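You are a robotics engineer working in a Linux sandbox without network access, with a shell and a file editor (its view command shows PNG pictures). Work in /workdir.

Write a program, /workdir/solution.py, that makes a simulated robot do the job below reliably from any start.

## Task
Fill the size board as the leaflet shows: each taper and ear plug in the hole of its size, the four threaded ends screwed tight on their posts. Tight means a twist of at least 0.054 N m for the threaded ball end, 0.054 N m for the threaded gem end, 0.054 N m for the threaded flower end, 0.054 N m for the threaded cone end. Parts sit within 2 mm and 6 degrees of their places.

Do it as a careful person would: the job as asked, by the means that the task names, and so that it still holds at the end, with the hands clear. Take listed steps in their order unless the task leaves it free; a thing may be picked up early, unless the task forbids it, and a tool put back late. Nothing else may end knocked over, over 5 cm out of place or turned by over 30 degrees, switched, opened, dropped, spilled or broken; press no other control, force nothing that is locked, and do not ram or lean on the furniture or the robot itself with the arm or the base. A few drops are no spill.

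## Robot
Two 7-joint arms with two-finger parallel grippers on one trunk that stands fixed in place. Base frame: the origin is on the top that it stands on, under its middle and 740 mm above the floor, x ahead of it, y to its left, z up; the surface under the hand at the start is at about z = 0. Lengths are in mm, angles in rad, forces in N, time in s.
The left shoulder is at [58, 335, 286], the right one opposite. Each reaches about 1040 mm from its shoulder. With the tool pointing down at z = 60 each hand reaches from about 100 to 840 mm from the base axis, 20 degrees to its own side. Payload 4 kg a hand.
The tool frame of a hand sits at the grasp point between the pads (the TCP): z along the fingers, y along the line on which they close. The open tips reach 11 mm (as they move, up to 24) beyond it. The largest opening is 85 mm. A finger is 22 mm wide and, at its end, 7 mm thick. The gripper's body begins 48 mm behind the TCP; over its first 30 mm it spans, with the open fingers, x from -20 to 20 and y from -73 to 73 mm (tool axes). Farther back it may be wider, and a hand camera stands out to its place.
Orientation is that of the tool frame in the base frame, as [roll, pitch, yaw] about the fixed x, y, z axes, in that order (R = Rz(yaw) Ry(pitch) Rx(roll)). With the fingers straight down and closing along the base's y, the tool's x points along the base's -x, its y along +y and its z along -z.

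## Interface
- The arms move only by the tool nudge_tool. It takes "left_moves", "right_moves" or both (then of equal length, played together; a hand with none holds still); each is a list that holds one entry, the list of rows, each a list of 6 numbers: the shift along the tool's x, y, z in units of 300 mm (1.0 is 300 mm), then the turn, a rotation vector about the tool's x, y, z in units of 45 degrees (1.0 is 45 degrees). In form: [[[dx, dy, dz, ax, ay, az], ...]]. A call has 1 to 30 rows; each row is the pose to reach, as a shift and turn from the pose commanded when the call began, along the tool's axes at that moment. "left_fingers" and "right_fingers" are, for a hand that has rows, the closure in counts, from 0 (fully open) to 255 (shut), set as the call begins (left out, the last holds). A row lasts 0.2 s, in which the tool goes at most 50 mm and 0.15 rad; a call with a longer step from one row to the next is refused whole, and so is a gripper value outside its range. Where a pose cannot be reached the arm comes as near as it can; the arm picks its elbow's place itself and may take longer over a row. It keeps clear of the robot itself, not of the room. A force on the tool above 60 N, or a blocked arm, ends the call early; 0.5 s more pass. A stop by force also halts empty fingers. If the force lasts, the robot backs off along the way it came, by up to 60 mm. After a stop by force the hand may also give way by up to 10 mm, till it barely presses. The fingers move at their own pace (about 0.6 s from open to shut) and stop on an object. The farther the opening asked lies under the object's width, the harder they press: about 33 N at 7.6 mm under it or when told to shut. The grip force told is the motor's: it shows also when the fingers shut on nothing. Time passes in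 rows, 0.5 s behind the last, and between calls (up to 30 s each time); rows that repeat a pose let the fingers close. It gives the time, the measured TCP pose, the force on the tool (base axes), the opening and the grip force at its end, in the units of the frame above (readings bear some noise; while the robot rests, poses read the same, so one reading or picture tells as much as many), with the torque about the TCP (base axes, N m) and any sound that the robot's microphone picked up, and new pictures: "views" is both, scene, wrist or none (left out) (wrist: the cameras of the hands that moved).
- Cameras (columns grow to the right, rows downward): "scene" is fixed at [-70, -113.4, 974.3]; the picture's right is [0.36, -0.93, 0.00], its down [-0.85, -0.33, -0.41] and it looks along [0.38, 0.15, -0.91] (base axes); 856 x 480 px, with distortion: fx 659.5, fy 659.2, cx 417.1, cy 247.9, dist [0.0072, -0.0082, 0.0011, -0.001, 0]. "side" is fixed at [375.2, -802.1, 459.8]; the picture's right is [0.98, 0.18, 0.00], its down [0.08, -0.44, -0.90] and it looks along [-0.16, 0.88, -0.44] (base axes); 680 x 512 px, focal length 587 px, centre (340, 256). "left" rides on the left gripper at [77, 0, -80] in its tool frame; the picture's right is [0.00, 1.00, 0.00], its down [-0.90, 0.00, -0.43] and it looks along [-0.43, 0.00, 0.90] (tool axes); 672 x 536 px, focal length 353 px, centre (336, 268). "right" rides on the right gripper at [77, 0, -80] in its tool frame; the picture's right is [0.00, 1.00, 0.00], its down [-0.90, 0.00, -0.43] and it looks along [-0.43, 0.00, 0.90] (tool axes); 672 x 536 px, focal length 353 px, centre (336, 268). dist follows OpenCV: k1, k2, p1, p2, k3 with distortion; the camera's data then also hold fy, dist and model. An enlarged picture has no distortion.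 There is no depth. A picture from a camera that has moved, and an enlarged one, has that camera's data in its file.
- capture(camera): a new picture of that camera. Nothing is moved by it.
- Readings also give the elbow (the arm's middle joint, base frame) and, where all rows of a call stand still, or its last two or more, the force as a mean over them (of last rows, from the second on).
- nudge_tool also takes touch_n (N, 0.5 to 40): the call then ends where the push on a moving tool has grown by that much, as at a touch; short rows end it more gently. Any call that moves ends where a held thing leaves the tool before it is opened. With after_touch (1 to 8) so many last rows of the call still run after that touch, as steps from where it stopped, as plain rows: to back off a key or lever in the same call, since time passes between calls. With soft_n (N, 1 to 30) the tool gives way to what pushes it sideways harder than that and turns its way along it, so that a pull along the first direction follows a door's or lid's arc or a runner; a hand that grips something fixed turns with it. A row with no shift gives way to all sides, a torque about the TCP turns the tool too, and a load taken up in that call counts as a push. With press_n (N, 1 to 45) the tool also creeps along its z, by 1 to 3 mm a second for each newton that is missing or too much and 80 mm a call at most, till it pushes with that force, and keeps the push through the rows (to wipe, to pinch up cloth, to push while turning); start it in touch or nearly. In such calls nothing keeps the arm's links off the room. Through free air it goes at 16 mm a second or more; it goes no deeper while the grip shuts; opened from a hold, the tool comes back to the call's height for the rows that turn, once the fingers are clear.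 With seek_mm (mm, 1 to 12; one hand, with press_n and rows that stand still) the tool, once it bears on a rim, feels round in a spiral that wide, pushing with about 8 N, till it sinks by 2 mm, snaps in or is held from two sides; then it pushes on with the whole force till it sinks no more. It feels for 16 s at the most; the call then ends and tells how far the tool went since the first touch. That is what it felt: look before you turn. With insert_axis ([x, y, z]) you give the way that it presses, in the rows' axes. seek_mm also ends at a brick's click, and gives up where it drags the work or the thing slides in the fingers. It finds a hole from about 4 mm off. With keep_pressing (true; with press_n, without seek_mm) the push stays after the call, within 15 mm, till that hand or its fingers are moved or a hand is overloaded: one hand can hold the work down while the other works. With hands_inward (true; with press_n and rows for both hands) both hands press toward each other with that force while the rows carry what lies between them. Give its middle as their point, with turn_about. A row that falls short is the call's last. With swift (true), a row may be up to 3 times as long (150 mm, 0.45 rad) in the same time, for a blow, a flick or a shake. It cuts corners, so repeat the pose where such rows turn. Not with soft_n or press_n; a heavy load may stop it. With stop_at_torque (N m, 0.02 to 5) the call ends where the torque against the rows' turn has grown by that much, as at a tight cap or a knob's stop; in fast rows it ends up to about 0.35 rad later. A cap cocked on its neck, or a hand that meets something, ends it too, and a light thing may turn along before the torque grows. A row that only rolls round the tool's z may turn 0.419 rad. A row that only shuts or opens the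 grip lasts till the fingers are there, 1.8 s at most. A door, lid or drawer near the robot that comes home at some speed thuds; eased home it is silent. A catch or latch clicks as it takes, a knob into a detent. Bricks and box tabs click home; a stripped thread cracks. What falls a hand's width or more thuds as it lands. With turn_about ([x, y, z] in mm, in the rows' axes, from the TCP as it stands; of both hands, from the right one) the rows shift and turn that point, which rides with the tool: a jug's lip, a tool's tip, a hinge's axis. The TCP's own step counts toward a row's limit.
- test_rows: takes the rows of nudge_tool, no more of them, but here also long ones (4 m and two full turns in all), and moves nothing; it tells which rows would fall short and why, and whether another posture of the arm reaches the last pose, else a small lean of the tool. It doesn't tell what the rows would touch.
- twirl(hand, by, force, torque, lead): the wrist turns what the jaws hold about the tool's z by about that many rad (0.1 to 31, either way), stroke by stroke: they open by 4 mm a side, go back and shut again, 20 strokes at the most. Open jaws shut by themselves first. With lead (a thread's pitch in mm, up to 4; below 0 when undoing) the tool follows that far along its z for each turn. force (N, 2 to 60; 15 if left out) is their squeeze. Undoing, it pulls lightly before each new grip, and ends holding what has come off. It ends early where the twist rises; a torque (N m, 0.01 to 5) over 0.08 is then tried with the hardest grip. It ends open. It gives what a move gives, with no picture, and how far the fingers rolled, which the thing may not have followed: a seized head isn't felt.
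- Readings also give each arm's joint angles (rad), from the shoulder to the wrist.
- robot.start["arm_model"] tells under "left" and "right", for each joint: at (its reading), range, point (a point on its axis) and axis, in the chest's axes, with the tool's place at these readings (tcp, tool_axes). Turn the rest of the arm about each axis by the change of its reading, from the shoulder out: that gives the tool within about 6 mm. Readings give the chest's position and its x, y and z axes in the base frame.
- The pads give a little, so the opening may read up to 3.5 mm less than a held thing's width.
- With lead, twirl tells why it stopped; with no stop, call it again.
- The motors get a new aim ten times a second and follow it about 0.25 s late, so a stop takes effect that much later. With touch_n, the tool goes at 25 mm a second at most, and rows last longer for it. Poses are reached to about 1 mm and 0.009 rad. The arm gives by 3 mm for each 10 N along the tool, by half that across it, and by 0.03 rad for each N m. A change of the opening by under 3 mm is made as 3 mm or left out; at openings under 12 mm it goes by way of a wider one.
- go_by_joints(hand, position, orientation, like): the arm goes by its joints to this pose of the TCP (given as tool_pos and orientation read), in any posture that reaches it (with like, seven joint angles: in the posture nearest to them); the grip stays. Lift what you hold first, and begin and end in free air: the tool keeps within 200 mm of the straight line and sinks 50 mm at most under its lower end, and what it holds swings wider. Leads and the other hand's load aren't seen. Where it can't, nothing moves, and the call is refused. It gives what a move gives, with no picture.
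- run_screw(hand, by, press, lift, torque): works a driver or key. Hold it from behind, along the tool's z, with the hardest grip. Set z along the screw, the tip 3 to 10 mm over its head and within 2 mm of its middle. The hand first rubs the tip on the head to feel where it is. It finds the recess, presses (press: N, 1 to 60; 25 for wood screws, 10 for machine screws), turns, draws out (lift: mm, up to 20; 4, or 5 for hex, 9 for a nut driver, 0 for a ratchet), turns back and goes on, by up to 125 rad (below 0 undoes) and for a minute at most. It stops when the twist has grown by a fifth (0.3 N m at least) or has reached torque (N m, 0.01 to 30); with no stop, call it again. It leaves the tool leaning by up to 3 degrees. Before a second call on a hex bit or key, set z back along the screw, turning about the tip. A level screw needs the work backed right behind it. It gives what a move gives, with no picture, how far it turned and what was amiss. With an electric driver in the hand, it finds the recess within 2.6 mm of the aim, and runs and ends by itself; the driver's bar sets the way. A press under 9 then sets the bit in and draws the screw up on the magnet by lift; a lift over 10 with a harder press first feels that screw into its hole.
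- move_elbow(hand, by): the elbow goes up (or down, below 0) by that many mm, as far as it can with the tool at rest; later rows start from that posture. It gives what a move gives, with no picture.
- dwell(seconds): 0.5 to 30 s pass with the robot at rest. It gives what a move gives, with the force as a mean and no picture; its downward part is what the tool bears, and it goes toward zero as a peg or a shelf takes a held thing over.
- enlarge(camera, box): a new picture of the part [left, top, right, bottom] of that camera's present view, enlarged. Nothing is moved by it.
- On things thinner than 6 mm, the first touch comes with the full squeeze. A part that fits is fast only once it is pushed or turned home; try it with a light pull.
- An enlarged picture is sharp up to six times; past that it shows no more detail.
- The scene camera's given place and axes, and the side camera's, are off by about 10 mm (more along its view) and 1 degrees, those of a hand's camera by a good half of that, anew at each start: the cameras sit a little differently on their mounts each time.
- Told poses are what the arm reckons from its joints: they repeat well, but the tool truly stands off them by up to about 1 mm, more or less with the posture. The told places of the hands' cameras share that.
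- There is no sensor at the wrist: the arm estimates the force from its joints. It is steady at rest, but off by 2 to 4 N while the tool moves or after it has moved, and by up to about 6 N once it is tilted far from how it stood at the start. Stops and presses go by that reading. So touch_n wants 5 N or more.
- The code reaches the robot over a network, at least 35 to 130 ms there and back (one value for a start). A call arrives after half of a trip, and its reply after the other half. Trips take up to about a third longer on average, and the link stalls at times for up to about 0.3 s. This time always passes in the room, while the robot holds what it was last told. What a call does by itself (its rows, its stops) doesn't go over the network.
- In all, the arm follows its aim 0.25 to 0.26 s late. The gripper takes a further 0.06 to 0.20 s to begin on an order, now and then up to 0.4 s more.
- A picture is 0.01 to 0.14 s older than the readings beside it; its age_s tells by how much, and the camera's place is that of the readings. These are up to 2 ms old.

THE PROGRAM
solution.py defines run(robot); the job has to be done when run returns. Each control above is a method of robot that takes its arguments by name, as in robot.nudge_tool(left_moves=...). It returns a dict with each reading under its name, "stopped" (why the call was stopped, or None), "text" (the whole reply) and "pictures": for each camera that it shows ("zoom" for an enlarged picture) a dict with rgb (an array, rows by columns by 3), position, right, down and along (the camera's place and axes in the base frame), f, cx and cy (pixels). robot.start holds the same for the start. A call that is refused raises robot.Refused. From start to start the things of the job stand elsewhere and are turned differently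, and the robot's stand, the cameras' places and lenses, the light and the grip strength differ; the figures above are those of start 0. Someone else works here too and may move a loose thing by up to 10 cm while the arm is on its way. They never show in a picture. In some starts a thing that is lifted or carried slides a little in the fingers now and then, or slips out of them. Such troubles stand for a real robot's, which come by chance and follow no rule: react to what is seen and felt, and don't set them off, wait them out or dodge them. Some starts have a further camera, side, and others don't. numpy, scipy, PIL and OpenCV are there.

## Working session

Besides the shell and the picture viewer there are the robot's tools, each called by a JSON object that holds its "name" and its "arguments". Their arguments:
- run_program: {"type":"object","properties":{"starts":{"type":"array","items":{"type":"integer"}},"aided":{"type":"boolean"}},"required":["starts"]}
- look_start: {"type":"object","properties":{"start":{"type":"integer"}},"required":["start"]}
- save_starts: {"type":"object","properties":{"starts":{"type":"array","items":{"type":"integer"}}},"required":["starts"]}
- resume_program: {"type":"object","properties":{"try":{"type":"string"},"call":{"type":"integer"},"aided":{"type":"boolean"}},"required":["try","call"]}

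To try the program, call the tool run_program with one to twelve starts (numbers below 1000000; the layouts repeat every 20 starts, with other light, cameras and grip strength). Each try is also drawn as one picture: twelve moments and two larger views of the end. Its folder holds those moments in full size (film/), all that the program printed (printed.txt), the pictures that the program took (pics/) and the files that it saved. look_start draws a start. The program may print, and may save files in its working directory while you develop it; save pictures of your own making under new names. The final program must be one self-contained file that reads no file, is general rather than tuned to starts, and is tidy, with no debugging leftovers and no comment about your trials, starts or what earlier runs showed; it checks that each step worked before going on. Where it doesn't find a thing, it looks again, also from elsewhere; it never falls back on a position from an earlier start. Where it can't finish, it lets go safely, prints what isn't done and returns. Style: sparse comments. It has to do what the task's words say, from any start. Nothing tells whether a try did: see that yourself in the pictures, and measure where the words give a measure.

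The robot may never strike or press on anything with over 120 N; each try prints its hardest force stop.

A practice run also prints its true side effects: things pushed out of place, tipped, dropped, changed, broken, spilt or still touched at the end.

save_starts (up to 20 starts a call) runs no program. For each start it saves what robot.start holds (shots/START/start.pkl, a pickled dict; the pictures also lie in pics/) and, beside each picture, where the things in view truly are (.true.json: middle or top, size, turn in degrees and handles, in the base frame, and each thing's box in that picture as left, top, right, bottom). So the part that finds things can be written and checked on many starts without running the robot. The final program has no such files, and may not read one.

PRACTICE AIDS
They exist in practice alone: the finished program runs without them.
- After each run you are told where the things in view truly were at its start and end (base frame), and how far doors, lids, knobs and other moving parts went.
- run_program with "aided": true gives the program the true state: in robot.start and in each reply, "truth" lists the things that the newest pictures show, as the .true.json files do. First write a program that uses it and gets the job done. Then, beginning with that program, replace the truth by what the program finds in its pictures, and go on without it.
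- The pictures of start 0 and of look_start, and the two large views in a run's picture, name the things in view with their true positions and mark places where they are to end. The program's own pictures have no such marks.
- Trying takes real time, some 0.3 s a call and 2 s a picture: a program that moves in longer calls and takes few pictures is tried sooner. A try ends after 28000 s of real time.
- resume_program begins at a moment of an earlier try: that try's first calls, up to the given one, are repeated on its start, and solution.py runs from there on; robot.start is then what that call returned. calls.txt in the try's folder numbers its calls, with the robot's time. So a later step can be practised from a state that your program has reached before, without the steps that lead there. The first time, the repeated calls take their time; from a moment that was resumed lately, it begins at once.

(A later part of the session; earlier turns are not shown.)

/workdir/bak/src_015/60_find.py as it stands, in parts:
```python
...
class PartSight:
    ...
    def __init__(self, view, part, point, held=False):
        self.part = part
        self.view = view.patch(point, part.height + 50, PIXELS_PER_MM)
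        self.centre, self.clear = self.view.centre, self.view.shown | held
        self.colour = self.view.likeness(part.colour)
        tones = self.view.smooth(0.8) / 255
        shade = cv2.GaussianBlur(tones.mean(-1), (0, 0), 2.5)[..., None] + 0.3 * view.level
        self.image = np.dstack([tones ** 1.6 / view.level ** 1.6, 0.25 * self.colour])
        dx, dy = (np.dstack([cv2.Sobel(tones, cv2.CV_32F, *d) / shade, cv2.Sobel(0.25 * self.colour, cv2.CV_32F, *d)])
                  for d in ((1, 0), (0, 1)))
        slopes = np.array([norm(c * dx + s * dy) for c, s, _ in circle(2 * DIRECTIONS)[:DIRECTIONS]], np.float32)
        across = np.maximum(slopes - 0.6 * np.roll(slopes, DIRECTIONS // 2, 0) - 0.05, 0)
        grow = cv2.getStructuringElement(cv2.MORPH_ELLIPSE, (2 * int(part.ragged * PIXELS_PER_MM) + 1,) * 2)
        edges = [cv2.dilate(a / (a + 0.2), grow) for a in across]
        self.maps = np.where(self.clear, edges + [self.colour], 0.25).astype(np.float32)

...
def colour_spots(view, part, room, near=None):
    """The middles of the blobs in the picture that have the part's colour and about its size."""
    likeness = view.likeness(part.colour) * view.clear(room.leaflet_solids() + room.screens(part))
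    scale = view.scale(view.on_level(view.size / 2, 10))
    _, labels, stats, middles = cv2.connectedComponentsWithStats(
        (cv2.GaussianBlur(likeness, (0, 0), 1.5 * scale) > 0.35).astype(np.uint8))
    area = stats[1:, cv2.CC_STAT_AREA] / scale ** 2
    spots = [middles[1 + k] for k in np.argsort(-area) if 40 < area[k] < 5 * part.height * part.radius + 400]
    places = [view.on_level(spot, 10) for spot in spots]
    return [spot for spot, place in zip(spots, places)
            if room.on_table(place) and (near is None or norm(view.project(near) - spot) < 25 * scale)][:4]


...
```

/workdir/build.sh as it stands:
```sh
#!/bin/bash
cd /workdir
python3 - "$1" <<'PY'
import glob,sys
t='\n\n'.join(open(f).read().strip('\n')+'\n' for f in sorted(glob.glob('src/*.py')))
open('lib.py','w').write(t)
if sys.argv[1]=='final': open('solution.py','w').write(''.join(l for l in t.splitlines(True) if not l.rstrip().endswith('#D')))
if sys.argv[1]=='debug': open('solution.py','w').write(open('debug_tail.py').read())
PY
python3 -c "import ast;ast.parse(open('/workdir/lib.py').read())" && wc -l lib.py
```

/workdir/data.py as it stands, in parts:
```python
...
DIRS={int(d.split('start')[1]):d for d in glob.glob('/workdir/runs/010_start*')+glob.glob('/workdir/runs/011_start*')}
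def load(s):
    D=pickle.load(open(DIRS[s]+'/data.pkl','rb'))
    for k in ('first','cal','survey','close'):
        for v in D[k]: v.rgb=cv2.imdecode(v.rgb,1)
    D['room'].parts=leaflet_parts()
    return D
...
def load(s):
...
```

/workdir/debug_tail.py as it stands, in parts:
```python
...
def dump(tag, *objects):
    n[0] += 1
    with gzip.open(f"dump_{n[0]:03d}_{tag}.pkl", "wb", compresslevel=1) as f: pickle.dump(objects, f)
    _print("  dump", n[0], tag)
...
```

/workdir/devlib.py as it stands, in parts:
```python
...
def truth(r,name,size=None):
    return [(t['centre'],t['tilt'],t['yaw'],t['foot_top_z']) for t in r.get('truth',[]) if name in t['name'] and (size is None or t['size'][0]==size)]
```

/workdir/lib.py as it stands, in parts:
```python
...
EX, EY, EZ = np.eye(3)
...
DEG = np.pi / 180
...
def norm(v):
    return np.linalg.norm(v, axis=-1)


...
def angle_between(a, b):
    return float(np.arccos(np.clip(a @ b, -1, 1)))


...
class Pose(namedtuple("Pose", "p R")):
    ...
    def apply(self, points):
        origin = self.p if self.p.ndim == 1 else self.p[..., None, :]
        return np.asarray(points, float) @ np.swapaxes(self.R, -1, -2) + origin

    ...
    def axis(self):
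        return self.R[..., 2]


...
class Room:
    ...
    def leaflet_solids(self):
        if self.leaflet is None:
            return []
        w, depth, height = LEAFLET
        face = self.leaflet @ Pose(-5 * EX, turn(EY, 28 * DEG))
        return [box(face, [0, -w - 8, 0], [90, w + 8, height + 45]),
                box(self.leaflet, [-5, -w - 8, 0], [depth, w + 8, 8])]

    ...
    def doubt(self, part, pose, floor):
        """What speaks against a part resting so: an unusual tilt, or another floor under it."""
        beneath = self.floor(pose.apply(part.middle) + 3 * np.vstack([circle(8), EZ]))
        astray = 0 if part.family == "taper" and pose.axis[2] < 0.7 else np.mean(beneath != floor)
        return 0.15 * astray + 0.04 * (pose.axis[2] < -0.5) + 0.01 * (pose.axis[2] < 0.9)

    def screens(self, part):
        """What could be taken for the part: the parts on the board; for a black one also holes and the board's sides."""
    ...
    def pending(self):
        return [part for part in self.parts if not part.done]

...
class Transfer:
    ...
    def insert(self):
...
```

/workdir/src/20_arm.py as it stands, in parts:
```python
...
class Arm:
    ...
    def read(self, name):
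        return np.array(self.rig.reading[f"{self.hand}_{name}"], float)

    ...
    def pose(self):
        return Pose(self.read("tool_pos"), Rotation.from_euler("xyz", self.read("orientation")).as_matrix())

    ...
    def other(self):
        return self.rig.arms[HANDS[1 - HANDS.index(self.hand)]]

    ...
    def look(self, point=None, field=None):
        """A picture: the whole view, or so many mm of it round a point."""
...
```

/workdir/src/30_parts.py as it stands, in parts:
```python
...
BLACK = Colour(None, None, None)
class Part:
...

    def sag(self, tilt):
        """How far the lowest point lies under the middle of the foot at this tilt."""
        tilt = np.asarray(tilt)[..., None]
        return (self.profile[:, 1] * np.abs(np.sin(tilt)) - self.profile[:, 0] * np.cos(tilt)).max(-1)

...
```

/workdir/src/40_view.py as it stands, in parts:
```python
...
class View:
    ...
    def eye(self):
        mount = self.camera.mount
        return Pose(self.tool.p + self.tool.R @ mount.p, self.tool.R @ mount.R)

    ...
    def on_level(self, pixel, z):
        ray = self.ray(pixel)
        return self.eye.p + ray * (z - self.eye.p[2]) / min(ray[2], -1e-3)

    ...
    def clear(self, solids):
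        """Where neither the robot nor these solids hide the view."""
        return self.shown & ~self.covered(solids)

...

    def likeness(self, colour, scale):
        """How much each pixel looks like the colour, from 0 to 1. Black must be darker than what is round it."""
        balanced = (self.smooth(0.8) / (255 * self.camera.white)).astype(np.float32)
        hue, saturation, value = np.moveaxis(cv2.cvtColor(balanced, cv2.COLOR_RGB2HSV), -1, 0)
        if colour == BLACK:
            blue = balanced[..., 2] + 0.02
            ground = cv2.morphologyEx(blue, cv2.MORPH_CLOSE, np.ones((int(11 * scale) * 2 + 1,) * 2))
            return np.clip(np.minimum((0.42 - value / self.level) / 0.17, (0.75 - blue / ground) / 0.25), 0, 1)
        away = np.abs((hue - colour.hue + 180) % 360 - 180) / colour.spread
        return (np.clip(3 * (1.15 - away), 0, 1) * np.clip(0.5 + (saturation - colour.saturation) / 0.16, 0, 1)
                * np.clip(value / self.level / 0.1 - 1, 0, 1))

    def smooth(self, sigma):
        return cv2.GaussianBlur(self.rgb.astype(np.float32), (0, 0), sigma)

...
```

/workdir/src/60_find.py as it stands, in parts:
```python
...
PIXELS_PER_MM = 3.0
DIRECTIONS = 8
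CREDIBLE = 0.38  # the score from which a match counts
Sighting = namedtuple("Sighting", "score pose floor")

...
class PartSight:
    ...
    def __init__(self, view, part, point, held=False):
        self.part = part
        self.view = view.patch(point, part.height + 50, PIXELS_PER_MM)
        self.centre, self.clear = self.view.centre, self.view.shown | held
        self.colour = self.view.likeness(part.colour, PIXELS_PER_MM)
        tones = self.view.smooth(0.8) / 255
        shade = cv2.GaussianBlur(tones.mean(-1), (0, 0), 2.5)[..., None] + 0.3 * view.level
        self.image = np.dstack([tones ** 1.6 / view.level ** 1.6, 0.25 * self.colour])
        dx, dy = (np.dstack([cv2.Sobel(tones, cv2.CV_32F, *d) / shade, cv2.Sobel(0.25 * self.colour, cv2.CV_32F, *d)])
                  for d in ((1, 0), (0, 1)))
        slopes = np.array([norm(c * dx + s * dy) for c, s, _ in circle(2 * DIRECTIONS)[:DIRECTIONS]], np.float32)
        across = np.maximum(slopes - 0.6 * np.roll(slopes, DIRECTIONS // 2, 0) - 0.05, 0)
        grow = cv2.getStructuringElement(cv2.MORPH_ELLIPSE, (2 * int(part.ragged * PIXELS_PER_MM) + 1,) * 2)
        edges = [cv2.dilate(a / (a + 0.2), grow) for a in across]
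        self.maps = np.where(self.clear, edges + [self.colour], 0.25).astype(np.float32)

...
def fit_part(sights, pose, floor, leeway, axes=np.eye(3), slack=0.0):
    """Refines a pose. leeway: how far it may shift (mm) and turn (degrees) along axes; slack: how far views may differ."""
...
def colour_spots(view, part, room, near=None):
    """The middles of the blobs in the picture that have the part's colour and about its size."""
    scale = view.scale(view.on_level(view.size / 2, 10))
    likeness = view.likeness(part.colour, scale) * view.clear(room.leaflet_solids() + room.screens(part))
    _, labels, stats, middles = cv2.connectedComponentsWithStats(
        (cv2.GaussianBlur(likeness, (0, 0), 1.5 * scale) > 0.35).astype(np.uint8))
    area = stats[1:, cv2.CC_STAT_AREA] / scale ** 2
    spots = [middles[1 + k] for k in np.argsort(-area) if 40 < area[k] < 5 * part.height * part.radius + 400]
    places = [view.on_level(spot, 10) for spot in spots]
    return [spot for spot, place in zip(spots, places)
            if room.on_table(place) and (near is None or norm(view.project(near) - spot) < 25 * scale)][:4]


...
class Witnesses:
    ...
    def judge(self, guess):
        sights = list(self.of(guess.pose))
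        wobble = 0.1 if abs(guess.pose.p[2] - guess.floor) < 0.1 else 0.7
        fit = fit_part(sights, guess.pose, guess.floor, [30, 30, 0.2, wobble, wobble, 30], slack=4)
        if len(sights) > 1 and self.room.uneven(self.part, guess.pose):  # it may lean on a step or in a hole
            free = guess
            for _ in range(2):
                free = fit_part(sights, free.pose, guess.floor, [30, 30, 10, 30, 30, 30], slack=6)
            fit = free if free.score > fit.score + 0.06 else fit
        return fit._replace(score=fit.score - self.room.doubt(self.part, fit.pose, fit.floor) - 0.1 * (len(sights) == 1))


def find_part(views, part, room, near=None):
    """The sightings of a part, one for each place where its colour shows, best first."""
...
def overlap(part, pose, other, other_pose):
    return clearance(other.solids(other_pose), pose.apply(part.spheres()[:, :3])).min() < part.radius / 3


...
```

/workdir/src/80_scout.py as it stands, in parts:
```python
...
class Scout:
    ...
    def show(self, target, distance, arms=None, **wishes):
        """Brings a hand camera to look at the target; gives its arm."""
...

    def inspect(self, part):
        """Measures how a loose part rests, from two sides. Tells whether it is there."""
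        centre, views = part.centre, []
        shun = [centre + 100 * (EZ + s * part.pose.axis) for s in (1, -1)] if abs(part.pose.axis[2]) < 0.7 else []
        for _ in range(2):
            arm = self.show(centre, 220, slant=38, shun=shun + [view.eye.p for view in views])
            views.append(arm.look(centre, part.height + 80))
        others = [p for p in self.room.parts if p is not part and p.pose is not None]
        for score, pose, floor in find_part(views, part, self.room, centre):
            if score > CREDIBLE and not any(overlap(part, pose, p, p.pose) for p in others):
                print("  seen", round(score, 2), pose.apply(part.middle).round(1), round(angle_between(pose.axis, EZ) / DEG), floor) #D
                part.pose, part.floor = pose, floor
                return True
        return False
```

```bash
cd /workdir && cat > tmp/sub.py <<'E'
def sub(f,a,b,n=1):
    f='/workdir/src/'+f if not f.startswith(('src','tmp','/')) else f
    t=open(f).read(); assert t.count(a)>=1,(f,a); open(f,'w').write(t.replace(a,b) if n==0 else t.replace(a,b,n))
def between(f,a,b,new):
    f='/workdir/src/'+f; t=open(f).read(); i=t.index(a); j=t.index(b,i) if b else len(t); open(f,'w').write(t[:i]+new+t[j:])
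E
python3 - <<'E'
import sys; sys.path.insert(0,'tmp')
from sub import *
between('40_view.py','    def likeness','        away =','''    def likeness(self, colour):
        """How much each pixel looks like the colour, from 0 to 1."""
        balanced = (self.smooth(0.8) / (255 * self.camera.white)).astype(np.float32)
        hue, saturation, value = np.moveaxis(cv2.cvtColor(balanced, cv2.COLOR_RGB2HSV), -1, 0)
        if colour == BLACK:  # as against the board's dark blue
            blueness = (2 * balanced[..., 2] - balanced[..., 0]) / self.level
            return np.clip(np.minimum((0.42 - value / self.level) / 0.17, (0.17 - blueness) / 0.08), 0, 1)
''')
sub('60_find.py','self.view.likeness(part.colour, PIXELS_PER_MM)','self.view.likeness(part.colour)')
sub('60_find.py','''    scale = view.scale(view.on_level(view.size / 2, 10))
    likeness = view.likeness(part.colour, scale) * view.clear(room.leaflet_solids() + room.screens(part))
''','''    likeness = view.likeness(part.colour) * view.clear(room.leaflet_solids() + room.screens(part))
    scale = view.scale(view.on_level(view.size / 2, 10))
''')
sub('60_find.py','''            free = guess
            for _ in range(2):
                free = fit_part(sights, free.pose, guess.floor, [30, 30, 10, 30, 30, 30], slack=6)
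''','''            free, rise = guess, 0.3 if self.part.family == "taper" and guess.pose.axis[2] > 0.9 else 10
            for _ in range(2):
                free = fit_part(sights, free.pose, guess.floor, [30, 30, rise, 30, 30, 30], slack=6)
''')
between('80_scout.py','    def inspect',None,'''    def identify(self, views, part, near):
        """The best sighting of the part near a place, unless another part fits there better; else None."""
        placed = [p for p in self.room.parts if p is not part and p.pose is not None]
        rivals = [p for p in self.room.pending() if p is not part and p.resembles(part)]
        for seen in find_part(views, part, self.room, near):
            if seen.score < CREDIBLE or any(overlap(part, seen.pose, p, p.pose) for p in placed):
                continue
            if seen.score > CERTAIN or not any(s.score > seen.score + 0.05 and overlap(part, seen.pose, rival, s.pose)
                                               for rival in rivals for s in find_part(views, rival, self.room, near)):
                return seen
        return None

    def inspect(self, part):
        """Measures how a loose part rests, from two sides, or three if in doubt. Tells whether it is there."""
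        centre, views, seen = part.centre, [], None
        shun = [centre + 100 * (EZ + s * part.pose.axis) for s in (1, -1)] if abs(part.pose.axis[2]) < 0.7 else []
        while len(views) < 2 or len(views) < 3 and seen is not None and seen.score < CERTAIN:
            arm = self.show(centre, 220, slant=38, shun=shun + [view.eye.p for view in views])
            views.append(arm.look(centre, part.height + 80))
            if len(views) > 1:
                seen = self.identify(views, part, centre)
        if seen is None: dump("inspect", views, part, self.room) #D
        if seen is not None:
            print("  seen", len(views), round(seen.score, 2), seen.pose.apply(part.middle).round(1), round(angle_between(seen.pose.axis, EZ) / DEG), seen.floor) #D
            _, part.pose, part.floor = seen
        return seen is not None
''')
sub('60_find.py','''CREDIBLE = 0.38  # the score from which a match counts
''','''CREDIBLE, CERTAIN = 0.38, 0.72  # the scores from which a match counts, and from which it needs no second thought
''')
sub('30_parts.py','''    def sag(self, tilt):''','''    def resembles(self, other):
        a, b = self.colour, other.colour
        return BLACK not in (a, b) and abs((a.hue - b.hue + 180) % 360 - 180) < a.spread + b.spread + 2

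    def sag(self, tilt):''')
E
./build.sh; cat > tmp/t_cone.py <<'E'
import sys; sys.path.insert(0,'/workdir')
from data import *
for s in sorted(DIRS):
    D=load(s); room=D['room']; p=room.parts[-1]
    v=[v for v in D['close'] if 'cone' in v.truth['name']][0]
    f=find_part([v],p,room,np.array(v.truth['centre']))[0]
    print(s,v.truth['centre'],v.truth['tilt'],'close',round(f.score,2),round(angle_between(f.pose.axis,EZ)/DEG),[(round(float(f.score),2),f.pose.apply(p.middle).round().tolist(),round(angle_between(f.pose.axis,EZ)/DEG)) for f in find_part(D['survey'],p,room)[:2]])
E
python3 tmp/t_cone.py; grep -h "seen" runs/015_start*/trace.txt | awk '{print $2}' | sort -n | awk '{a[NR]=$1} END{for(i=0;i<=10;i++) printf "%s ", a[int(1+i*(NR-1)/10)]}'
```

```text
1953 lib.py
0 [367.0, 23.0, 6.0] 115 close 0.64 114 [(0.84, [368.0, 24.0, 6.0], 114), (0.43, [201.0, -50.0, 25.0], 0)]
1 [360.0, -465.0, 6.0] 115 close 0.71 114 [(0.67, [360.0, -465.0, 6.0], 114), (0.2, [74.0, -682.0, 7.0], 89)]
2 [411.0, 89.0, 6.0] 115 close 0.81 0 [(0.74, [411.0, 88.0, 6.0], 114), (0.43, [141.0, -291.0, 11.0], 0)]
3 [191.0, -379.0, 6.0] 115 close 0.61 114 [(0.62, [191.0, -383.0, 6.0], 114), (0.33, [255.0, 87.0, 13.0], 81)]
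4 [318.0, -474.0, 6.0] 115 close 0.52 114 [(0.68, [317.0, -473.0, 6.0], 115), (0.27, [261.0, -681.0, 7.0], 89)]
5 [254.0, -113.0, 16.0] 88 close 0.7 114 [(0.75, [254.0, -113.0, 16.0], 89), (0.31, [382.0, -2.0, -3.0], 74)]
6 [109.0, -497.0, 6.0] 115 close 0.63 114 [(0.61, [105.0, -494.0, 11.0], 0), (0.22, [32.0, -413.0, 6.0], 114)]
7 [108.0, -187.0, 6.0] 116 close 0.68 114 [(0.73, [107.0, -187.0, 6.0], 114)]
8 [263.0, -88.0, 6.0] 115 close 0.64 89 [(0.72, [264.0, -87.0, 6.0], 116)]
13 [175.0, -13.0, 6.0] 115 close 0.67 89 [(0.85, [175.0, -13.0, 6.0], 115), (0.39, [293.0, 185.0, 6.0], 98)]
14 [139.0, -335.0, 6.0] 115 close 0.65 114 [(0.67, [139.0, -335.0, 6.0], 115), (0.32, [285.0, -634.0, 6.0], 114)]
done: 0.65 0.7 0.75 0.77 0.8 0.81 0.82 0.83 0.88 0.94 
```

```bash
cd /workdir && ./build.sh debug
```

```text
1953 lib.py
```

{"name": "run_program", "arguments": {"starts": [9,10,11,12,15,16]}}

```text
start 9: the program ran to its end; ended at 2391 s after 971 calls; force stops 0; side effects: none; picture: runs/016_start9/film.png
truly, at the start (base frame, mm): stretching taper middle [261.0, 249.0, 37.0], turned -80.0 degrees; stone ear plug middle [60.0, 69.0, 10.0], turned -137.0 degrees; stretching taper middle [304.0, 280.0, 38.0], turned -80.0 degrees; stone ear plug middle [270.0, -267.0, 19.0], turned -13.0 degrees; stretching taper middle [269.0, 205.0, 40.0], turned -80.0 degrees; stone ear plug middle [324.0, -365.0, 10.0], turned -151.0 degrees; stretching taper middle [321.0, 191.0, 41.0], turned -80.0 degrees; stone ear plug middle [220.0, -208.0, 19.0], turned -131.0 degrees; stretching taper middle [160.0, 237.0, 39.0], turned 61.0 degrees; stone ear plug middle [418.0, -205.0, 10.0], turned 148.0 degrees; threaded ball end middle [266.0,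 -182.0, 16.0], turned 167.0 degrees; threaded gem end middle [275.0, -315.0, 8.0], turned 95.0 degrees; threaded flower end middle [128.0, 117.0, 7.0], turned -136.0 degrees; threaded cone end middle [85.0, -172.0, 6.0], turned 87.0 degrees; pompom keyring middle [599.0, -310.0, 309.0], turned -94.0 degrees; suede tassel middle [599.0, 350.0, 305.0], turned -86.0 degrees
truly, at the end (base frame, mm): stretching taper middle [306.0, 104.0, 47.0], turned 113.0 degrees; stone ear plug middle [259.0, 104.0, 24.0], turned -17.0 degrees; stretching taper middle [306.0, 62.0, 48.0], turned -88.0 degrees; stone ear plug middle [259.0, 62.0, 24.0], turned -11.0 degrees; stretching taper middle [306.0, 20.0, 50.0], turned -119.0 degrees; stone ear plug middle [259.0, 20.0, 24.0], turned 161.0 degrees; stretching taper middle [306.0, -22.0, 51.0], turned -116.0 degrees; stone ear plug middle [259.0, -22.0, 24.0], turned -2.0 degrees; stretching taper middle [306.0, -64.0, 53.0], turned 24.0 degrees; stone ear plug middle [259.0, -64.0, 24.0], turned -135.0 degrees; threaded ball end middle [200.0, 95.0, 37.0], turned -130.0 degrees; threaded gem end middle [200.0, 45.0, 34.0], turned -118.0 degrees; threaded flower end middle [200.0, -6.0, 33.0], turned -144.0 degrees; threaded cone end middle [200.0, -55.0, 37.0], turned 125.0 degrees; pompom keyring middle [599.0, -490.0, 309.0], turned -84.0 degrees; pompom keyring middle [599.0, -400.0, 309.0], turned -89.0 degrees
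SETBACK stopped (left hand): the held thing left the tool; the commanded pose is now the measured one
SETBACK it was elsewhere
SETBACK the threaded gem end isn't where it was
SETBACK it was elsewhere
END real 1242 cpu 128

start 10: the program ran to its end; ended at 2122 s after 891 calls; force stops 0; side effects: none; picture: runs/016_start10/film.png
truly, at the start (base frame, mm): stretching taper middle [350.0, 340.0, 37.0], turned -127.0 degrees; stone ear plug middle [419.0, -87.0, 10.0], turned -106.0 degrees; stretching taper middle [402.0, 329.0, 38.0], turned -127.0 degrees; stone ear plug middle [276.0, -323.0, 10.0], turned 2.0 degrees; stretching taper middle [323.0, 304.0, 40.0], turned -127.0 degrees; stone ear plug middle [91.0, -150.0, 10.0], turned 57.0 degrees; stretching taper middle [348.0, 257.0, 41.0], turned -127.0 degrees; stone ear plug middle [141.0, -38.0, 10.0], turned 119.0 degrees; stretching taper middle [199.0, 171.0, 39.0], turned -106.0 degrees; stone ear plug middle [425.0, -137.0, 10.0], turned 175.0 degrees; threaded ball end middle [76.0, -66.0, 7.0], turned 103.0 degrees; threaded gem end middle [431.0, 10.0, 8.0], turned -42.0 degrees; threaded flower end middle [398.0, -213.0, 7.0], turned -136.0 degrees; threaded cone end middle [187.0, -110.0, 5.0], turned 62.0 degrees; pompom keyring middle [649.0, -260.0, 309.0], turned -94.0 degrees; pompom keyring middle [649.0, -350.0, 309.0], turned -89.0 degrees
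truly, at the end (base frame, mm): stretching taper middle [357.0, 154.0, 47.0], turned 141.0 degrees; stone ear plug middle [310.0, 154.0, 24.0], turned -46.0 degrees; stretching taper middle [356.0, 112.0, 48.0], turned -135.0 degrees; stone ear plug middle [310.0, 111.0, 24.0], turned 126.0 degrees; stretching taper middle [356.0, 70.0, 50.0], turned 157.0 degrees; stone ear plug middle [310.0, 69.0, 24.0], turned -168.0 degrees; stretching taper middle [356.0, 27.0, 51.0], turned 166.0 degrees; stone ear plug middle [309.0, 28.0, 24.0], turned 167.0 degrees; stretching taper middle [356.0, -14.0, 53.0], turned 164.0 degrees; stone ear plug middle [309.0, -14.0, 24.0], turned 9.0 degrees; threaded ball end middle [250.0, 145.0, 37.0], turned -50.0 degrees; threaded gem end middle [250.0, 95.0, 34.0], turned -49.0 degrees; threaded flower end middle [251.0, 45.0, 33.0], turned -110.0 degrees; threaded cone end middle [250.0, -5.0, 37.0], turned -54.0 degrees; pompom keyring middle [649.0, -440.0, 309.0], turned -84.0 degrees; suede tassel middle [649.0, 490.0, 305.0], turned -91.0 degrees
SETBACK the 16 mm taper doesn't go in
SETBACK stopped in row 3 (left hand): the force on the tool changed by as much as was asked; the commanded pose now lies on the row's line, as far along as the tool got
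SETBACK it was elsewhere
END real 1147 cpu 110

start 11: the program ran to its end; ended at 2249 s after 926 calls; force stops 0; side effects: none; picture: runs/016_start11/film.png
truly, at the start (base frame, mm): stretching taper middle [206.0, 181.0, 37.0], turned -73.0 degrees; stone ear plug middle [391.0, -305.0, 10.0], turned 114.0 degrees; stretching taper middle [245.0, 216.0, 38.0], turned -73.0 degrees; stone ear plug middle [435.0, -283.0, 10.0], turned 41.0 degrees; stretching taper middle [218.0, 138.0, 40.0], turned -73.0 degrees; stone ear plug middle [372.0, -220.0, 10.0], turned 23.0 degrees; stretching taper middle [271.0, 130.0, 41.0], turned -73.0 degrees; stone ear plug middle [422.0, -227.0, 10.0], turned 110.0 degrees; stretching taper middle [393.0, 78.0, 39.0], turned -149.0 degrees; stone ear plug middle [417.0, -371.0, 10.0], turned 178.0 degrees; threaded ball end middle [167.0, -226.0, 7.0], turned -147.0 degrees; threaded gem end middle [418.0, -476.0, 8.0], turned 19.0 degrees; threaded flower end middle [146.0, -94.0, 7.0], turned 76.0 degrees; threaded cone end middle [163.0, -402.0, 16.0], turned 35.0 degrees; size board middle [305.0, -80.0, 14.0], turned -90.0 degrees; leaflet middle [579.0, -107.0, 133.0], turned -86.0 degrees
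truly, at the end (base frame, mm): stretching taper middle [356.0, 4.0, 47.0], turned 11.0 degrees; stone ear plug middle [309.0, 4.0, 24.0], turned 144.0 degrees; stretching taper middle [356.0, -38.0, 48.0], turned -164.0 degrees; stone ear plug middle [309.0, -38.0, 24.0], turned -107.0 degrees; stretching taper middle [356.0, -80.0, 50.0], turned -159.0 degrees; stone ear plug middle [309.0, -80.0, 24.0], turned -95.0 degrees; stretching taper middle [356.0, -122.0, 51.0], turned -138.0 degrees; stone ear plug middle [309.0, -122.0, 24.0], turned -58.0 degrees; stretching taper middle [356.0, -164.0, 53.0], turned 133.0 degrees; stone ear plug middle [309.0, -164.0, 24.0], turned 44.0 degrees; threaded ball end middle [250.0, -5.0, 37.0], turned -151.0 degrees; threaded gem end middle [250.0, -55.0, 34.0], turned 121.0 degrees; threaded flower end middle [251.0, -105.0, 33.0], turned -95.0 degrees; threaded cone end middle [250.0, -155.0, 37.0], turned -61.0 degrees; pompom keyring middle [649.0, -500.0, 309.0], turned -89.0 degrees; suede tassel middle [649.0, 430.0, 305.0], turned -96.0 degrees
SETBACK the threaded flower end isn't where it was
SETBACK it was elsewhere
SETBACK stopped (right hand): the held thing left the tool; the commanded pose is now the measured one
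SETBACK it was elsewhere
END real 1184 cpu 107

start 12: the program ran to its end; ended at 2198 s after 895 calls; force stops 0; side effects: none; picture: runs/016_start12/film.png
truly, at the start (base frame, mm): stretching taper middle [246.0, 206.0, 37.0], turned -83.0 degrees; stone ear plug middle [104.0, -243.0, 10.0], turned -155.0 degrees; stretching taper middle [291.0, 234.0, 38.0], turned -83.0 degrees; stone ear plug middle [139.0, -230.0, 10.0], turned -92.0 degrees; stretching taper middle [252.0, 161.0, 40.0], turned -83.0 degrees; stone ear plug middle [368.0, -387.0, 10.0], turned -116.0 degrees; stretching taper middle [302.0, 145.0, 41.0], turned -83.0 degrees; stone ear plug middle [189.0, -1.0, 10.0], turned -144.0 degrees; stretching taper middle [410.0, 70.0, 39.0], turned 48.0 degrees; stone ear plug middle [264.0, -185.0, 19.0], turned 135.0 degrees; threaded ball end middle [399.0, -268.0, 7.0], turned 176.0 degrees; threaded gem end middle [421.0, -58.0, 8.0], turned -95.0 degrees; threaded flower end middle [425.0, -1.0, 7.0], turned -62.0 degrees; threaded cone end middle [462.0, -359.0, 6.0], turned 140.0 degrees; suede tassel middle [649.0, 300.0, 305.0], turned -86.0 degrees; leaflet middle [573.0, -79.0, 133.0], turned -87.0 degrees
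truly, at the end (base frame, mm): stretching taper middle [356.0, 54.0, 47.0], turned 176.0 degrees; stone ear plug middle [309.0, 53.0, 24.0], turned -79.0 degrees; stretching taper middle [356.0, 11.0, 48.0], turned -92.0 degrees; stone ear plug middle [309.0, 11.0, 24.0], turned 33.0 degrees; stretching taper middle [356.0, -30.0, 50.0], turned -134.0 degrees; stone ear plug middle [309.0, -30.0, 24.0], turned 110.0 degrees; stretching taper middle [357.0, -72.0, 51.0], turned 59.0 degrees; stone ear plug middle [310.0, -72.0, 24.0], turned -9.0 degrees; stretching taper middle [356.0, -114.0, 53.0], turned -5.0 degrees; stone ear plug middle [309.0, -115.0, 24.0], turned -107.0 degrees; threaded ball end middle [250.0, 45.0, 37.0], turned -35.0 degrees; threaded gem end middle [250.0, -5.0, 34.0], turned -106.0 degrees; threaded flower end middle [251.0, -55.0, 33.0], turned -93.0 degrees; threaded cone end middle [250.0, -105.0, 37.0], turned -117.0 degrees; pompom keyring middle [649.0, -540.0, 309.0], turned -84.0 degrees; pompom keyring middle [649.0, -450.0, 309.0], turned -89.0 degrees
SETBACK stopped (left hand): the held thing left the tool; the commanded pose is now the measured one
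SETBACK it was elsewhere
END real 1168 cpu 127

start 15: the program ran to its end; ended at 2033 s after 891 calls; force stops 0; side effects: none; picture: runs/016_start15/film.png
truly, at the start (base frame, mm): stretching taper middle [272.0, 311.0, 37.0], turned -78.0 degrees; stone ear plug middle [157.0, -6.0, 10.0], turned -135.0 degrees; stretching taper middle [315.0, 342.0, 38.0], turned -78.0 degrees; stone ear plug middle [159.0, 249.0, 10.0], turned 63.0 degrees; stretching taper middle [282.0, 267.0, 40.0], turned -78.0 degrees; stone ear plug middle [144.0, -103.0, 10.0], turned 1.0 degrees; stretching taper middle [333.0, 254.0, 41.0], turned -78.0 degrees; stone ear plug middle [199.0, -44.0, 10.0], turned -105.0 degrees; stretching taper middle [184.0, 403.0, 39.0], turned 116.0 degrees; stone ear plug middle [433.0, -196.0, 10.0], turned -62.0 degrees; threaded ball end middle [285.0, -286.0, 7.0], turned 45.0 degrees; threaded gem end middle [156.0, 73.0, 8.0], turned 70.0 degrees; threaded flower end middle [54.0, -126.0, 7.0], turned 103.0 degrees; threaded cone end middle [278.0, -189.0, 16.0], turned 115.0 degrees; suede tassel middle [649.0, 490.0, 305.0], turned -91.0 degrees; suede tassel middle [649.0, 400.0, 305.0], turned -86.0 degrees
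truly, at the end (base frame, mm): stretching taper middle [356.0, 154.0, 47.0], turned 110.0 degrees; stone ear plug middle [309.0, 154.0, 24.0], turned -154.0 degrees; stretching taper middle [356.0, 112.0, 48.0], turned -117.0 degrees; stone ear plug middle [309.0, 112.0, 24.0], turned -72.0 degrees; stretching taper middle [356.0, 70.0, 50.0], turned -124.0 degrees; stone ear plug middle [309.0, 69.0, 24.0], turned 128.0 degrees; stretching taper middle [356.0, 28.0, 51.0], turned -106.0 degrees; stone ear plug middle [309.0, 28.0, 24.0], turned -114.0 degrees; stretching taper middle [356.0, -14.0, 53.0], turned 112.0 degrees; stone ear plug middle [309.0, -14.0, 24.0], turned 138.0 degrees; threaded ball end middle [250.0, 145.0, 37.0], turned -55.0 degrees; threaded gem end middle [250.0, 95.0, 34.0], turned 70.0 degrees; threaded flower end middle [249.0, 44.0, 33.0], turned 122.0 degrees; threaded cone end middle [250.0, -5.0, 37.0], turned 5.0 degrees; pompom keyring middle [649.0, -440.0, 309.0], turned -84.0 degrees; suede tassel middle [649.0, 490.0, 305.0], turned -91.0 degrees
SETBACK the 12 mm ear plug doesn't sit right
SETBACK the threaded cone end isn't where it was
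SETBACK stopped (right hand): the held thing left the tool; the commanded pose is now the measured one
REFUSED it found no way there; nothing moved
END real 1099 cpu 94

start 16: the program ran to its end; ended at 1897 s after 829 calls; force stops 0; side effects: none; picture: runs/016_start16/film.png
truly, at the start (base frame, mm): stretching taper middle [284.0, 354.0, 37.0], turned -77.0 degrees; stone ear plug middle [133.0, -8.0, 10.0], turned -134.0 degrees; stretching taper middle [326.0, 386.0, 38.0], turned -77.0 degrees; stone ear plug middle [269.0, -139.0, 19.0], turned 89.0 degrees; stretching taper middle [294.0, 310.0, 40.0], turned -77.0 degrees; stone ear plug middle [196.0, -251.0, 10.0], turned -7.0 degrees; stretching taper middle [346.0, 299.0, 41.0], turned -77.0 degrees; stone ear plug middle [123.0, 30.0, 10.0], turned 82.0 degrees; stretching taper middle [155.0, 266.0, 39.0], turned 58.0 degrees; stone ear plug middle [427.0, -224.0, 10.0], turned -140.0 degrees; threaded ball end middle [45.0, -219.0, 7.0], turned 87.0 degrees; threaded gem end middle [420.0, -98.0, 8.0], turned -87.0 degrees; threaded flower end middle [205.0, -80.0, 16.0], turned 12.0 degrees; threaded cone end middle [128.0, 214.0, 6.0], turned -174.0 degrees; pompom keyring middle [599.0, -210.0, 309.0], turned -94.0 degrees; suede tassel middle [599.0, 450.0, 305.0], turned -86.0 degrees
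truly, at the end (base frame, mm): stretching taper middle [306.0, 204.0, 47.0], turned -137.0 degrees; stone ear plug middle [259.0, 204.0, 24.0], turned -78.0 degrees; stretching taper middle [306.0, 162.0, 48.0], turned -85.0 degrees; stone ear plug middle [259.0, 162.0, 24.0], turned -129.0 degrees; stretching taper middle [306.0, 120.0, 50.0], turned -129.0 degrees; stone ear plug middle [259.0, 120.0, 24.0], turned 50.0 degrees; stretching taper middle [306.0, 78.0, 51.0], turned -149.0 degrees; stone ear plug middle [259.0, 78.0, 24.0], turned -131.0 degrees; stretching taper middle [306.0, 36.0, 53.0], turned 17.0 degrees; stone ear plug middle [259.0, 36.0, 24.0], turned -52.0 degrees; threaded ball end middle [200.0, 195.0, 37.0], turned 132.0 degrees; threaded gem end middle [200.0, 145.0, 34.0], turned -25.0 degrees; threaded flower end middle [199.0, 96.0, 33.0], turned 32.0 degrees; threaded cone end middle [200.0, 45.0, 37.0], turned 55.0 degrees; suede tassel middle [599.0, 540.0, 305.0], turned -91.0 degrees; suede tassel middle [599.0, 450.0, 305.0], turned -86.0 degrees
END real 1060 cpu 100
```

```bash
cd /workdir; grep -B16 -A8 "doesn't go in" runs/016_start10/trace.txt | cut -c1-120; echo; grep -B9 -A3 "SETBACK stopped in row 3" runs/016_start10/trace.txt | cut -c1-120; echo; grep -B12 -A14 "doesn't sit right" runs/016_start15/trace.txt | cut -c1-120
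```

```text
  dump 2 seat
PART 16 mm taper 394
  seen 2 0.89 [323.3 303.1  39.8] 0 16
  plan left board angle 0 pitch 0 open 30 cost 2.5 [355.  70. 145.]
  near 0.92 [ 0.9 -0.1 -0. ]
  grip 15.6 15.8 [-0.5  0.2  0.3]
  held [0.77, 0.77] [-1.3  0.1  0.2] [ 0.1 -0.2  0. ] w 15.6
  board 0.95 [ 0.3 -0.4  0. ]
  held [0.77, 0.77] [0.5 0.1 0. ] [-0.1 -1.2 -0. ] w 15.6
  board 0.98 [-0.   0.1  0. ]
  held [0.76, 0.73] [0.9 0.1 0. ] [-0.1 -1.2 -0. ] w 15.6
  touch [-0.   0.3 17.6] [0.5 1.3 0.1]
  press [ 0.7 -1.3 14.2] [ 2.  -1.  -0.1]
  seek [ 1.6 -1.8  2.7] None
  held [0.6, 0.6] [ 0.5 -0.1  0.5] [ 0.1 -1.4  0. ] w 15.6
  down [0.6 0.1 5.2] [ 0.9 -0.2  0.1]
SETBACK the 16 mm taper doesn't go in
PART 16 mm taper 476
  seen 3 0.63 [458.3 450.2  35.6] 0 0
  plan left board angle 0 pitch 0 open 30 cost 1.6 [356.  70. 145.]
  near 0.55 [ 0.6  0.3 -0. ]
  grip 15.6 15.8 [-0.3 -0.1 -0.1]
  held [0.63, 0.63] [-0.9  0.1 -0.3] [ 0.  -1.5 -0. ] w 15.6
  board 0.95 [0.1 0.  0. ]
  held [0.77, 0.77] [0.1 0.1 0. ] [-0.   1.2 -0. ] w 15.6

  grip 17.5 17.8 [0.1 0.3 0.1]
  held [0.46, 0.52] [ 6.8 -0.  -0.1] [ 0.1  2.  -0. ] w 15.6
  dump 4 held
  board 0.94 [-0.1 -0.3  0. ]
  held [0.56, 0.56] [ 0.6  0.2 -0.1] [-0.2  1.9  0. ] w 14.9
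  board 0.96 [0.  0.2 0. ]
  held [0.58, 0.58] [-0.3 -0.1 -0.1] [ 0.1  1.4 -0. ] w 14.9
  held [0.46, 0.43] [-3.7 -0.   0.2] [-0.1 -3.7  0. ] w 15.1
  dump 5 held
SETBACK stopped in row 3 (left hand): the force on the tool changed by as much as was asked; the commanded pose now lies
PART 18 mm taper 591
  dump 6 inspect
SETBACK it was elsewhere

  near 0.75 [-0.   0.1  0. ]
  grip 14.0 14.0 [ 0.2 -0.2  0.1]
  held [0.77, 0.77] [-0.  -0.1 -0.2] [0.  1.1 0. ] w 14.0
  board 0.96 [-0.7  0.   0. ]
  held [0.74, 0.74] [-0.  0. -0.] [ 0.  -0.2  0. ] w 14.0
  board 1.0 [ 0.1 -0.3  0. ]
  held [0.69, 0.69] [-0.1  0.  -0. ] [-0.  -0.5  0. ] w 14.0
  touch [ 0.2 -0.1 -1.8] [ 0.6 -0.2 -0.5]
  press [ 0.3  0.5 -4. ] [-0.7 -2.8  7.6]
  board 0.98 [0.1 0.2 0. ]
  check 12 mm ear plug 0.1 0.63
  dump 6 seat
SETBACK the 12 mm ear plug doesn't sit right
PART 12 mm ear plug 726
  seen 2 0.83 [295.1 149.3  26.5] 86 20
  plan right standing angle 51 pitch 17 open 28 cost 18.1 [ 430. -342.   61.]
  near 0.8 [-0.5  0.1 -0. ]
  grip 14.0 14.0 [-0.1  0.2 -0.5]
  held [0.42, 0.46] [ 0.7 -0.2 -0.3] [0.1 0.4 0. ] w 14.0
  dump 7 held
  held [0.51, 0.53] [-0.   0.2  0.2] [-0.   1.1  0. ] w 14.0
  down [ 0.1 -0.3 -0.2] [ 0.1  0.2 -1.7]
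PART 12 mm ear plug 805
  seen 2 0.75 [ 429.8 -328.5   10. ] 0 0
  plan right board angle 0 pitch 0 open 28 cost 2.7 [309. 154. 134.]
  near 0.67 [-0.4  0.2  0. ]
  grip 13.6 14.0 [ 0.1 -0.1  0.1]
```

View /workdir/runs/016_start10/film.png

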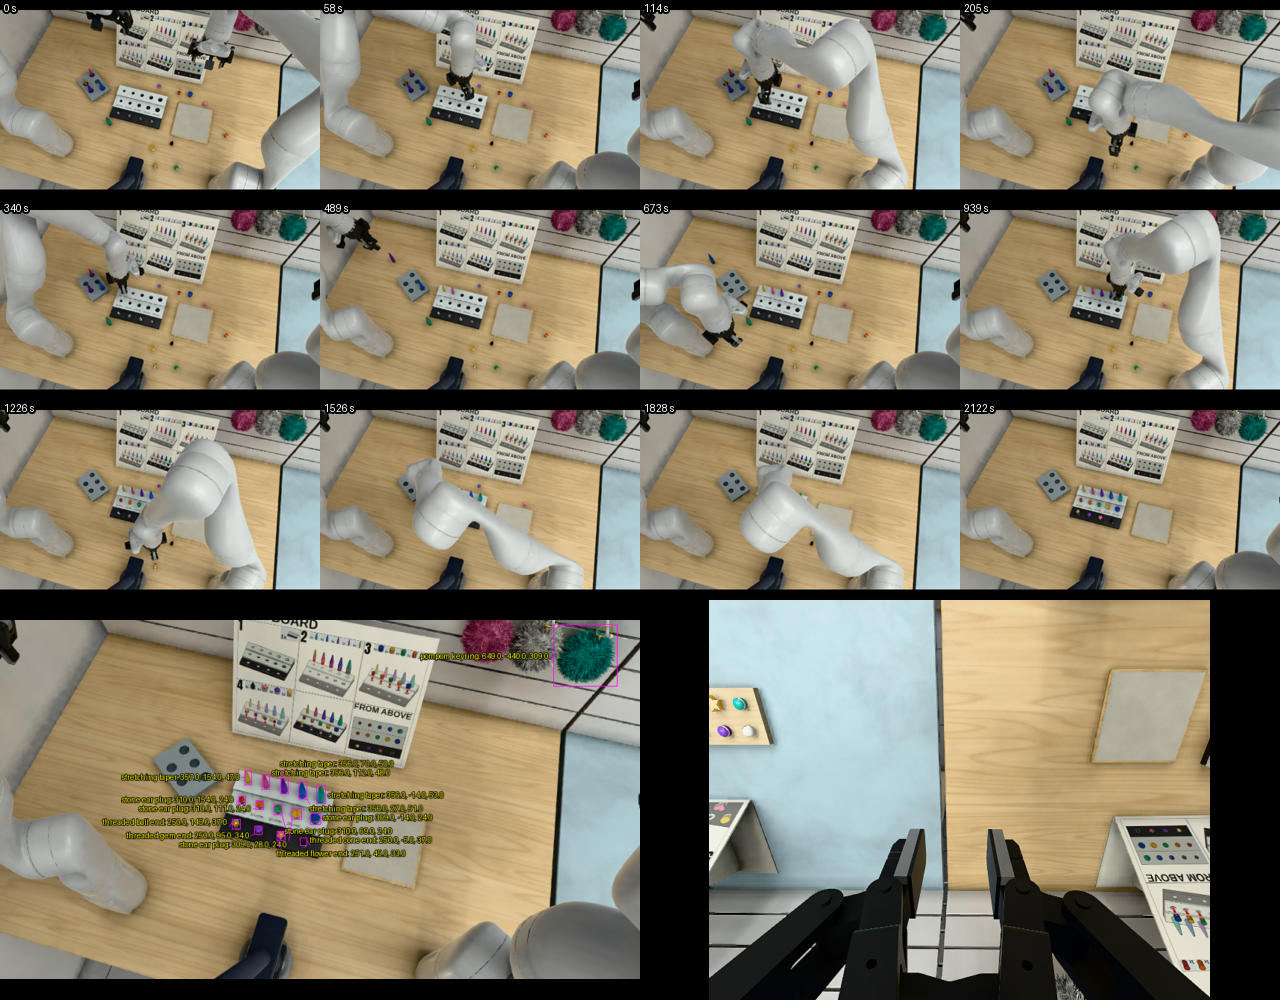

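```bash
cd /workdir && grep -h -o "heard: [a-z, ]*" runs/01[4-6]*/log.txt | sort | uniq -c; grep -n twirl runs/016_start16/calls.txt; grep " twirl " runs/016_start16/log.txt | grep -v "^ " | cut -c1-330 | head -3
cat > solution.py <<'E'
import numpy as np
def run(robot):
    r = robot.start
    hand = min(("left", "right"), key=lambda h: r[h + "_tool_pos"][2])
    def go(a, **k):
        r = robot.nudge_tool(**{hand + "_moves": [[[0, 0, 0, 0, 0, a / (np.pi / 4)]] * 4]}, **k)
        d = robot.dwell(seconds=1.0)
        T = [t for t in d.get("truth", []) if "threaded" in t["name"]]
        print(round(a, 3), d[hand + "_orientation"][2], r[hand + "_torque"][2], d[hand + "_torque"][2], d[hand + "_gripper_width"], r["stopped"], "crack" in r["text"])
    go(0); go(0, **{hand + "_fingers": 255}); go(0)
    for a in [-0.03] * 10 + [-0.1] * 2: go(a)
    for a in [0.1] * 2 + [0.03] * 13: go(a)
E
```

```text
     18 heard: thud
      5 heard: thud 
653:653 1274.5 s twirl
654:654 1311.4 s twirl
655:655 1322.5 s twirl
692:692 1427.5 s twirl
693:693 1454.1 s twirl
694:694 1465.3 s twirl
731:731 1568.0 s twirl
732:732 1602.0 s twirl
733:733 1613.2 s twirl
814:814 1828.5 s twirl
815:815 1864.5 s twirl
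816:816 1875.4 s twirl
1274.5 twirl right {'by': 25, 'force': 18, 'torque': 0.075, 'lead': 0.7} [201.0, 195.3, 52.3] [3.084, -0.039, -2.012] F [1.4, 1.5, -2.9] w 22.1 fingers rolled: 14.835 | strokes: 6
1311.4 twirl right {'by': 25, 'force': 18, 'torque': 0.075, 'lead': 0.7} [201.2, 194.8, 52.3] [-3.101, 0.021, 1.47] F [2.4, 1.4, -2.6] w 22.1 fingers rolled: 3.822 | strokes: 4 | stopped: the twist at the wrist rose to the torque asked for
1322.5 twirl right {'by': 25, 'force': 18, 'torque': 0.075, 'lead': 0.7} [200.5, 195.0, 52.3] [-3.122, 0.026, 1.325] F [1.5, 0.2, -1.3] w 22.1 fingers rolled: 0.035 | strokes: 2 | stopped: the twist at the wrist rose to the torque asked for
```

{"name": "resume_program", "arguments": {"try": "016_start16", "call": 655}}

```text
start 16: the program ran to its end; ended at 1410 s after 60 calls; force stops 0; side effects: sb ball is still touched; picture: runs/017_start16/film.png
truly, at the start (base frame, mm): stretching taper middle [284.0, 354.0, 37.0], turned -77.0 degrees; stone ear plug middle [133.0, -8.0, 10.0], turned -134.0 degrees; stretching taper middle [326.0, 386.0, 38.0], turned -77.0 degrees; stone ear plug middle [269.0, -139.0, 19.0], turned 89.0 degrees; stretching taper middle [294.0, 310.0, 40.0], turned -77.0 degrees; stone ear plug middle [196.0, -251.0, 10.0], turned -7.0 degrees; stretching taper middle [346.0, 299.0, 41.0], turned -77.0 degrees; stone ear plug middle [123.0, 30.0, 10.0], turned 82.0 degrees; stretching taper middle [155.0, 266.0, 39.0], turned 58.0 degrees; stone ear plug middle [427.0, -224.0, 10.0], turned -140.0 degrees; threaded ball end middle [45.0, -219.0, 7.0], turned 87.0 degrees; threaded gem end middle [420.0, -98.0, 8.0], turned -87.0 degrees; threaded flower end middle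 [205.0, -80.0, 16.0], turned 12.0 degrees; threaded cone end middle [128.0, 214.0, 6.0], turned -174.0 degrees; pompom keyring middle [599.0, -210.0, 309.0], turned -94.0 degrees; suede tassel middle [599.0, 450.0, 305.0], turned -86.0 degrees
truly, at the end (base frame, mm): stretching taper middle [307.0, 204.0, 47.0], turned -137.0 degrees; stone ear plug middle [260.0, 204.0, 24.0], turned -78.0 degrees; stretching taper middle [307.0, 162.0, 48.0], turned -85.0 degrees; stone ear plug middle [259.0, 162.0, 24.0], turned -130.0 degrees; stretching taper middle [307.0, 120.0, 50.0], turned -129.0 degrees; stone ear plug middle [259.0, 120.0, 24.0], turned 50.0 degrees; stretching taper middle [307.0, 78.0, 51.0], turned -149.0 degrees; stone ear plug middle [259.0, 78.0, 24.0], turned -131.0 degrees; stretching taper middle [306.0, 36.0, 53.0], turned 17.0 degrees; stone ear plug middle [259.0, 36.0, 24.0], turned -52.0 degrees; threaded ball end middle [200.0, 195.0, 37.0], turned 136.0 degrees; threaded gem end middle [420.0, -98.0, 8.0], turned -87.0 degrees; threaded flower end middle [205.0, -80.0, 16.0], turned 12.0 degrees; threaded cone end middle [128.0, 214.0, 6.0], turned -174.0 degrees; size board middle [255.0, 120.0, 14.0], turned -90.0 degrees; taper rack middle [312.0, 337.0, 8.0], turned -77.0 degrees
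0 1.325 0.1 0.1 22.1 None False
0 1.325 0.1 0.12 14.4 None False
0 1.325 0.12 0.11 14.4 None False
-0.03 1.353 -0.02 -0.01 14.4 None False
-0.03 1.382 -0.05 -0.04 14.4 None False
-0.03 1.415 0.03 0.03 14.4 None False
-0.03 1.445 0.0 0.01 14.4 None False
-0.03 1.473 -0.14 -0.14 14.4 None False
-0.03 1.508 0.05 0.06 14.4 None False
-0.03 1.536 0.06 0.08 14.4 None False
-0.03 1.564 0.18 0.17 14.4 None False
-0.03 1.6 0.23 0.24 14.4 None False
-0.03 1.627 0.13 0.13 14.4 None False
-0.1 1.728 0.07 0.09 14.4 None False
-0.1 1.829 0.19 0.2 14.4 None False
0.1 1.73 0.24 0.24 14.4 None False
0.1 1.628 0.4 0.4 14.4 None False
0.03 1.599 0.35 0.35 14.4 None False
0.03 1.575 0.37 0.37 14.4 None False
0.03 1.541 0.25 0.25 14.4 None False
0.03 1.51 0.16 0.16 14.4 None False
0.03 1.48 0.36 0.35 14.4 None False
0.03 1.454 0.3 0.29 14.4 None False
0.03 1.419 0.24 0.24 14.4 None False
0.03 1.394 0.22 0.23 14.4 None False
0.03 1.36 0.19 0.19 14.4 None False
0.03 1.333 0.24 0.23 14.4 None False
0.03 1.296 0.28 0.25 14.4 None False
0.03 1.269 0.2 0.17 14.4 None False
0.03 1.241 0.34 0.28 14.4 None False
```

```bash
cd /workdir && cat > solution.py <<'E'
import numpy as np
def run(robot):
    r = robot.start
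    hand = min(("left", "right"), key=lambda h: r[h + "_tool_pos"][2])
    p = np.array(r[hand + "_tool_pos"])
    def yaw():
        T = robot.capture(camera=hand)["truth"]
        T = [t for t in T if "threaded" in t["name"]]
        t = min(T, key=lambda t: np.linalg.norm(np.array(t["centre"])[:2] - p[:2]))
        return t["name"], t["yaw"], t["centre"][2]
    print(yaw())
    for torque in (0.02, 0.02, 0.03, 0.04, 0.055, 0.075, 0.075, 0.08, 0.09, 0.11, 0.14, 0.18, 0.25, 0.35):
        r = robot.twirl(hand=hand, by=6, force=18, torque=torque, lead=0.7)
        print(torque, r["fingers rolled"], r["strokes"], yaw()[1:], r["stopped"], "CRACK" if "crack" in r["text"] else "")
E
```

```text
(no output)
```

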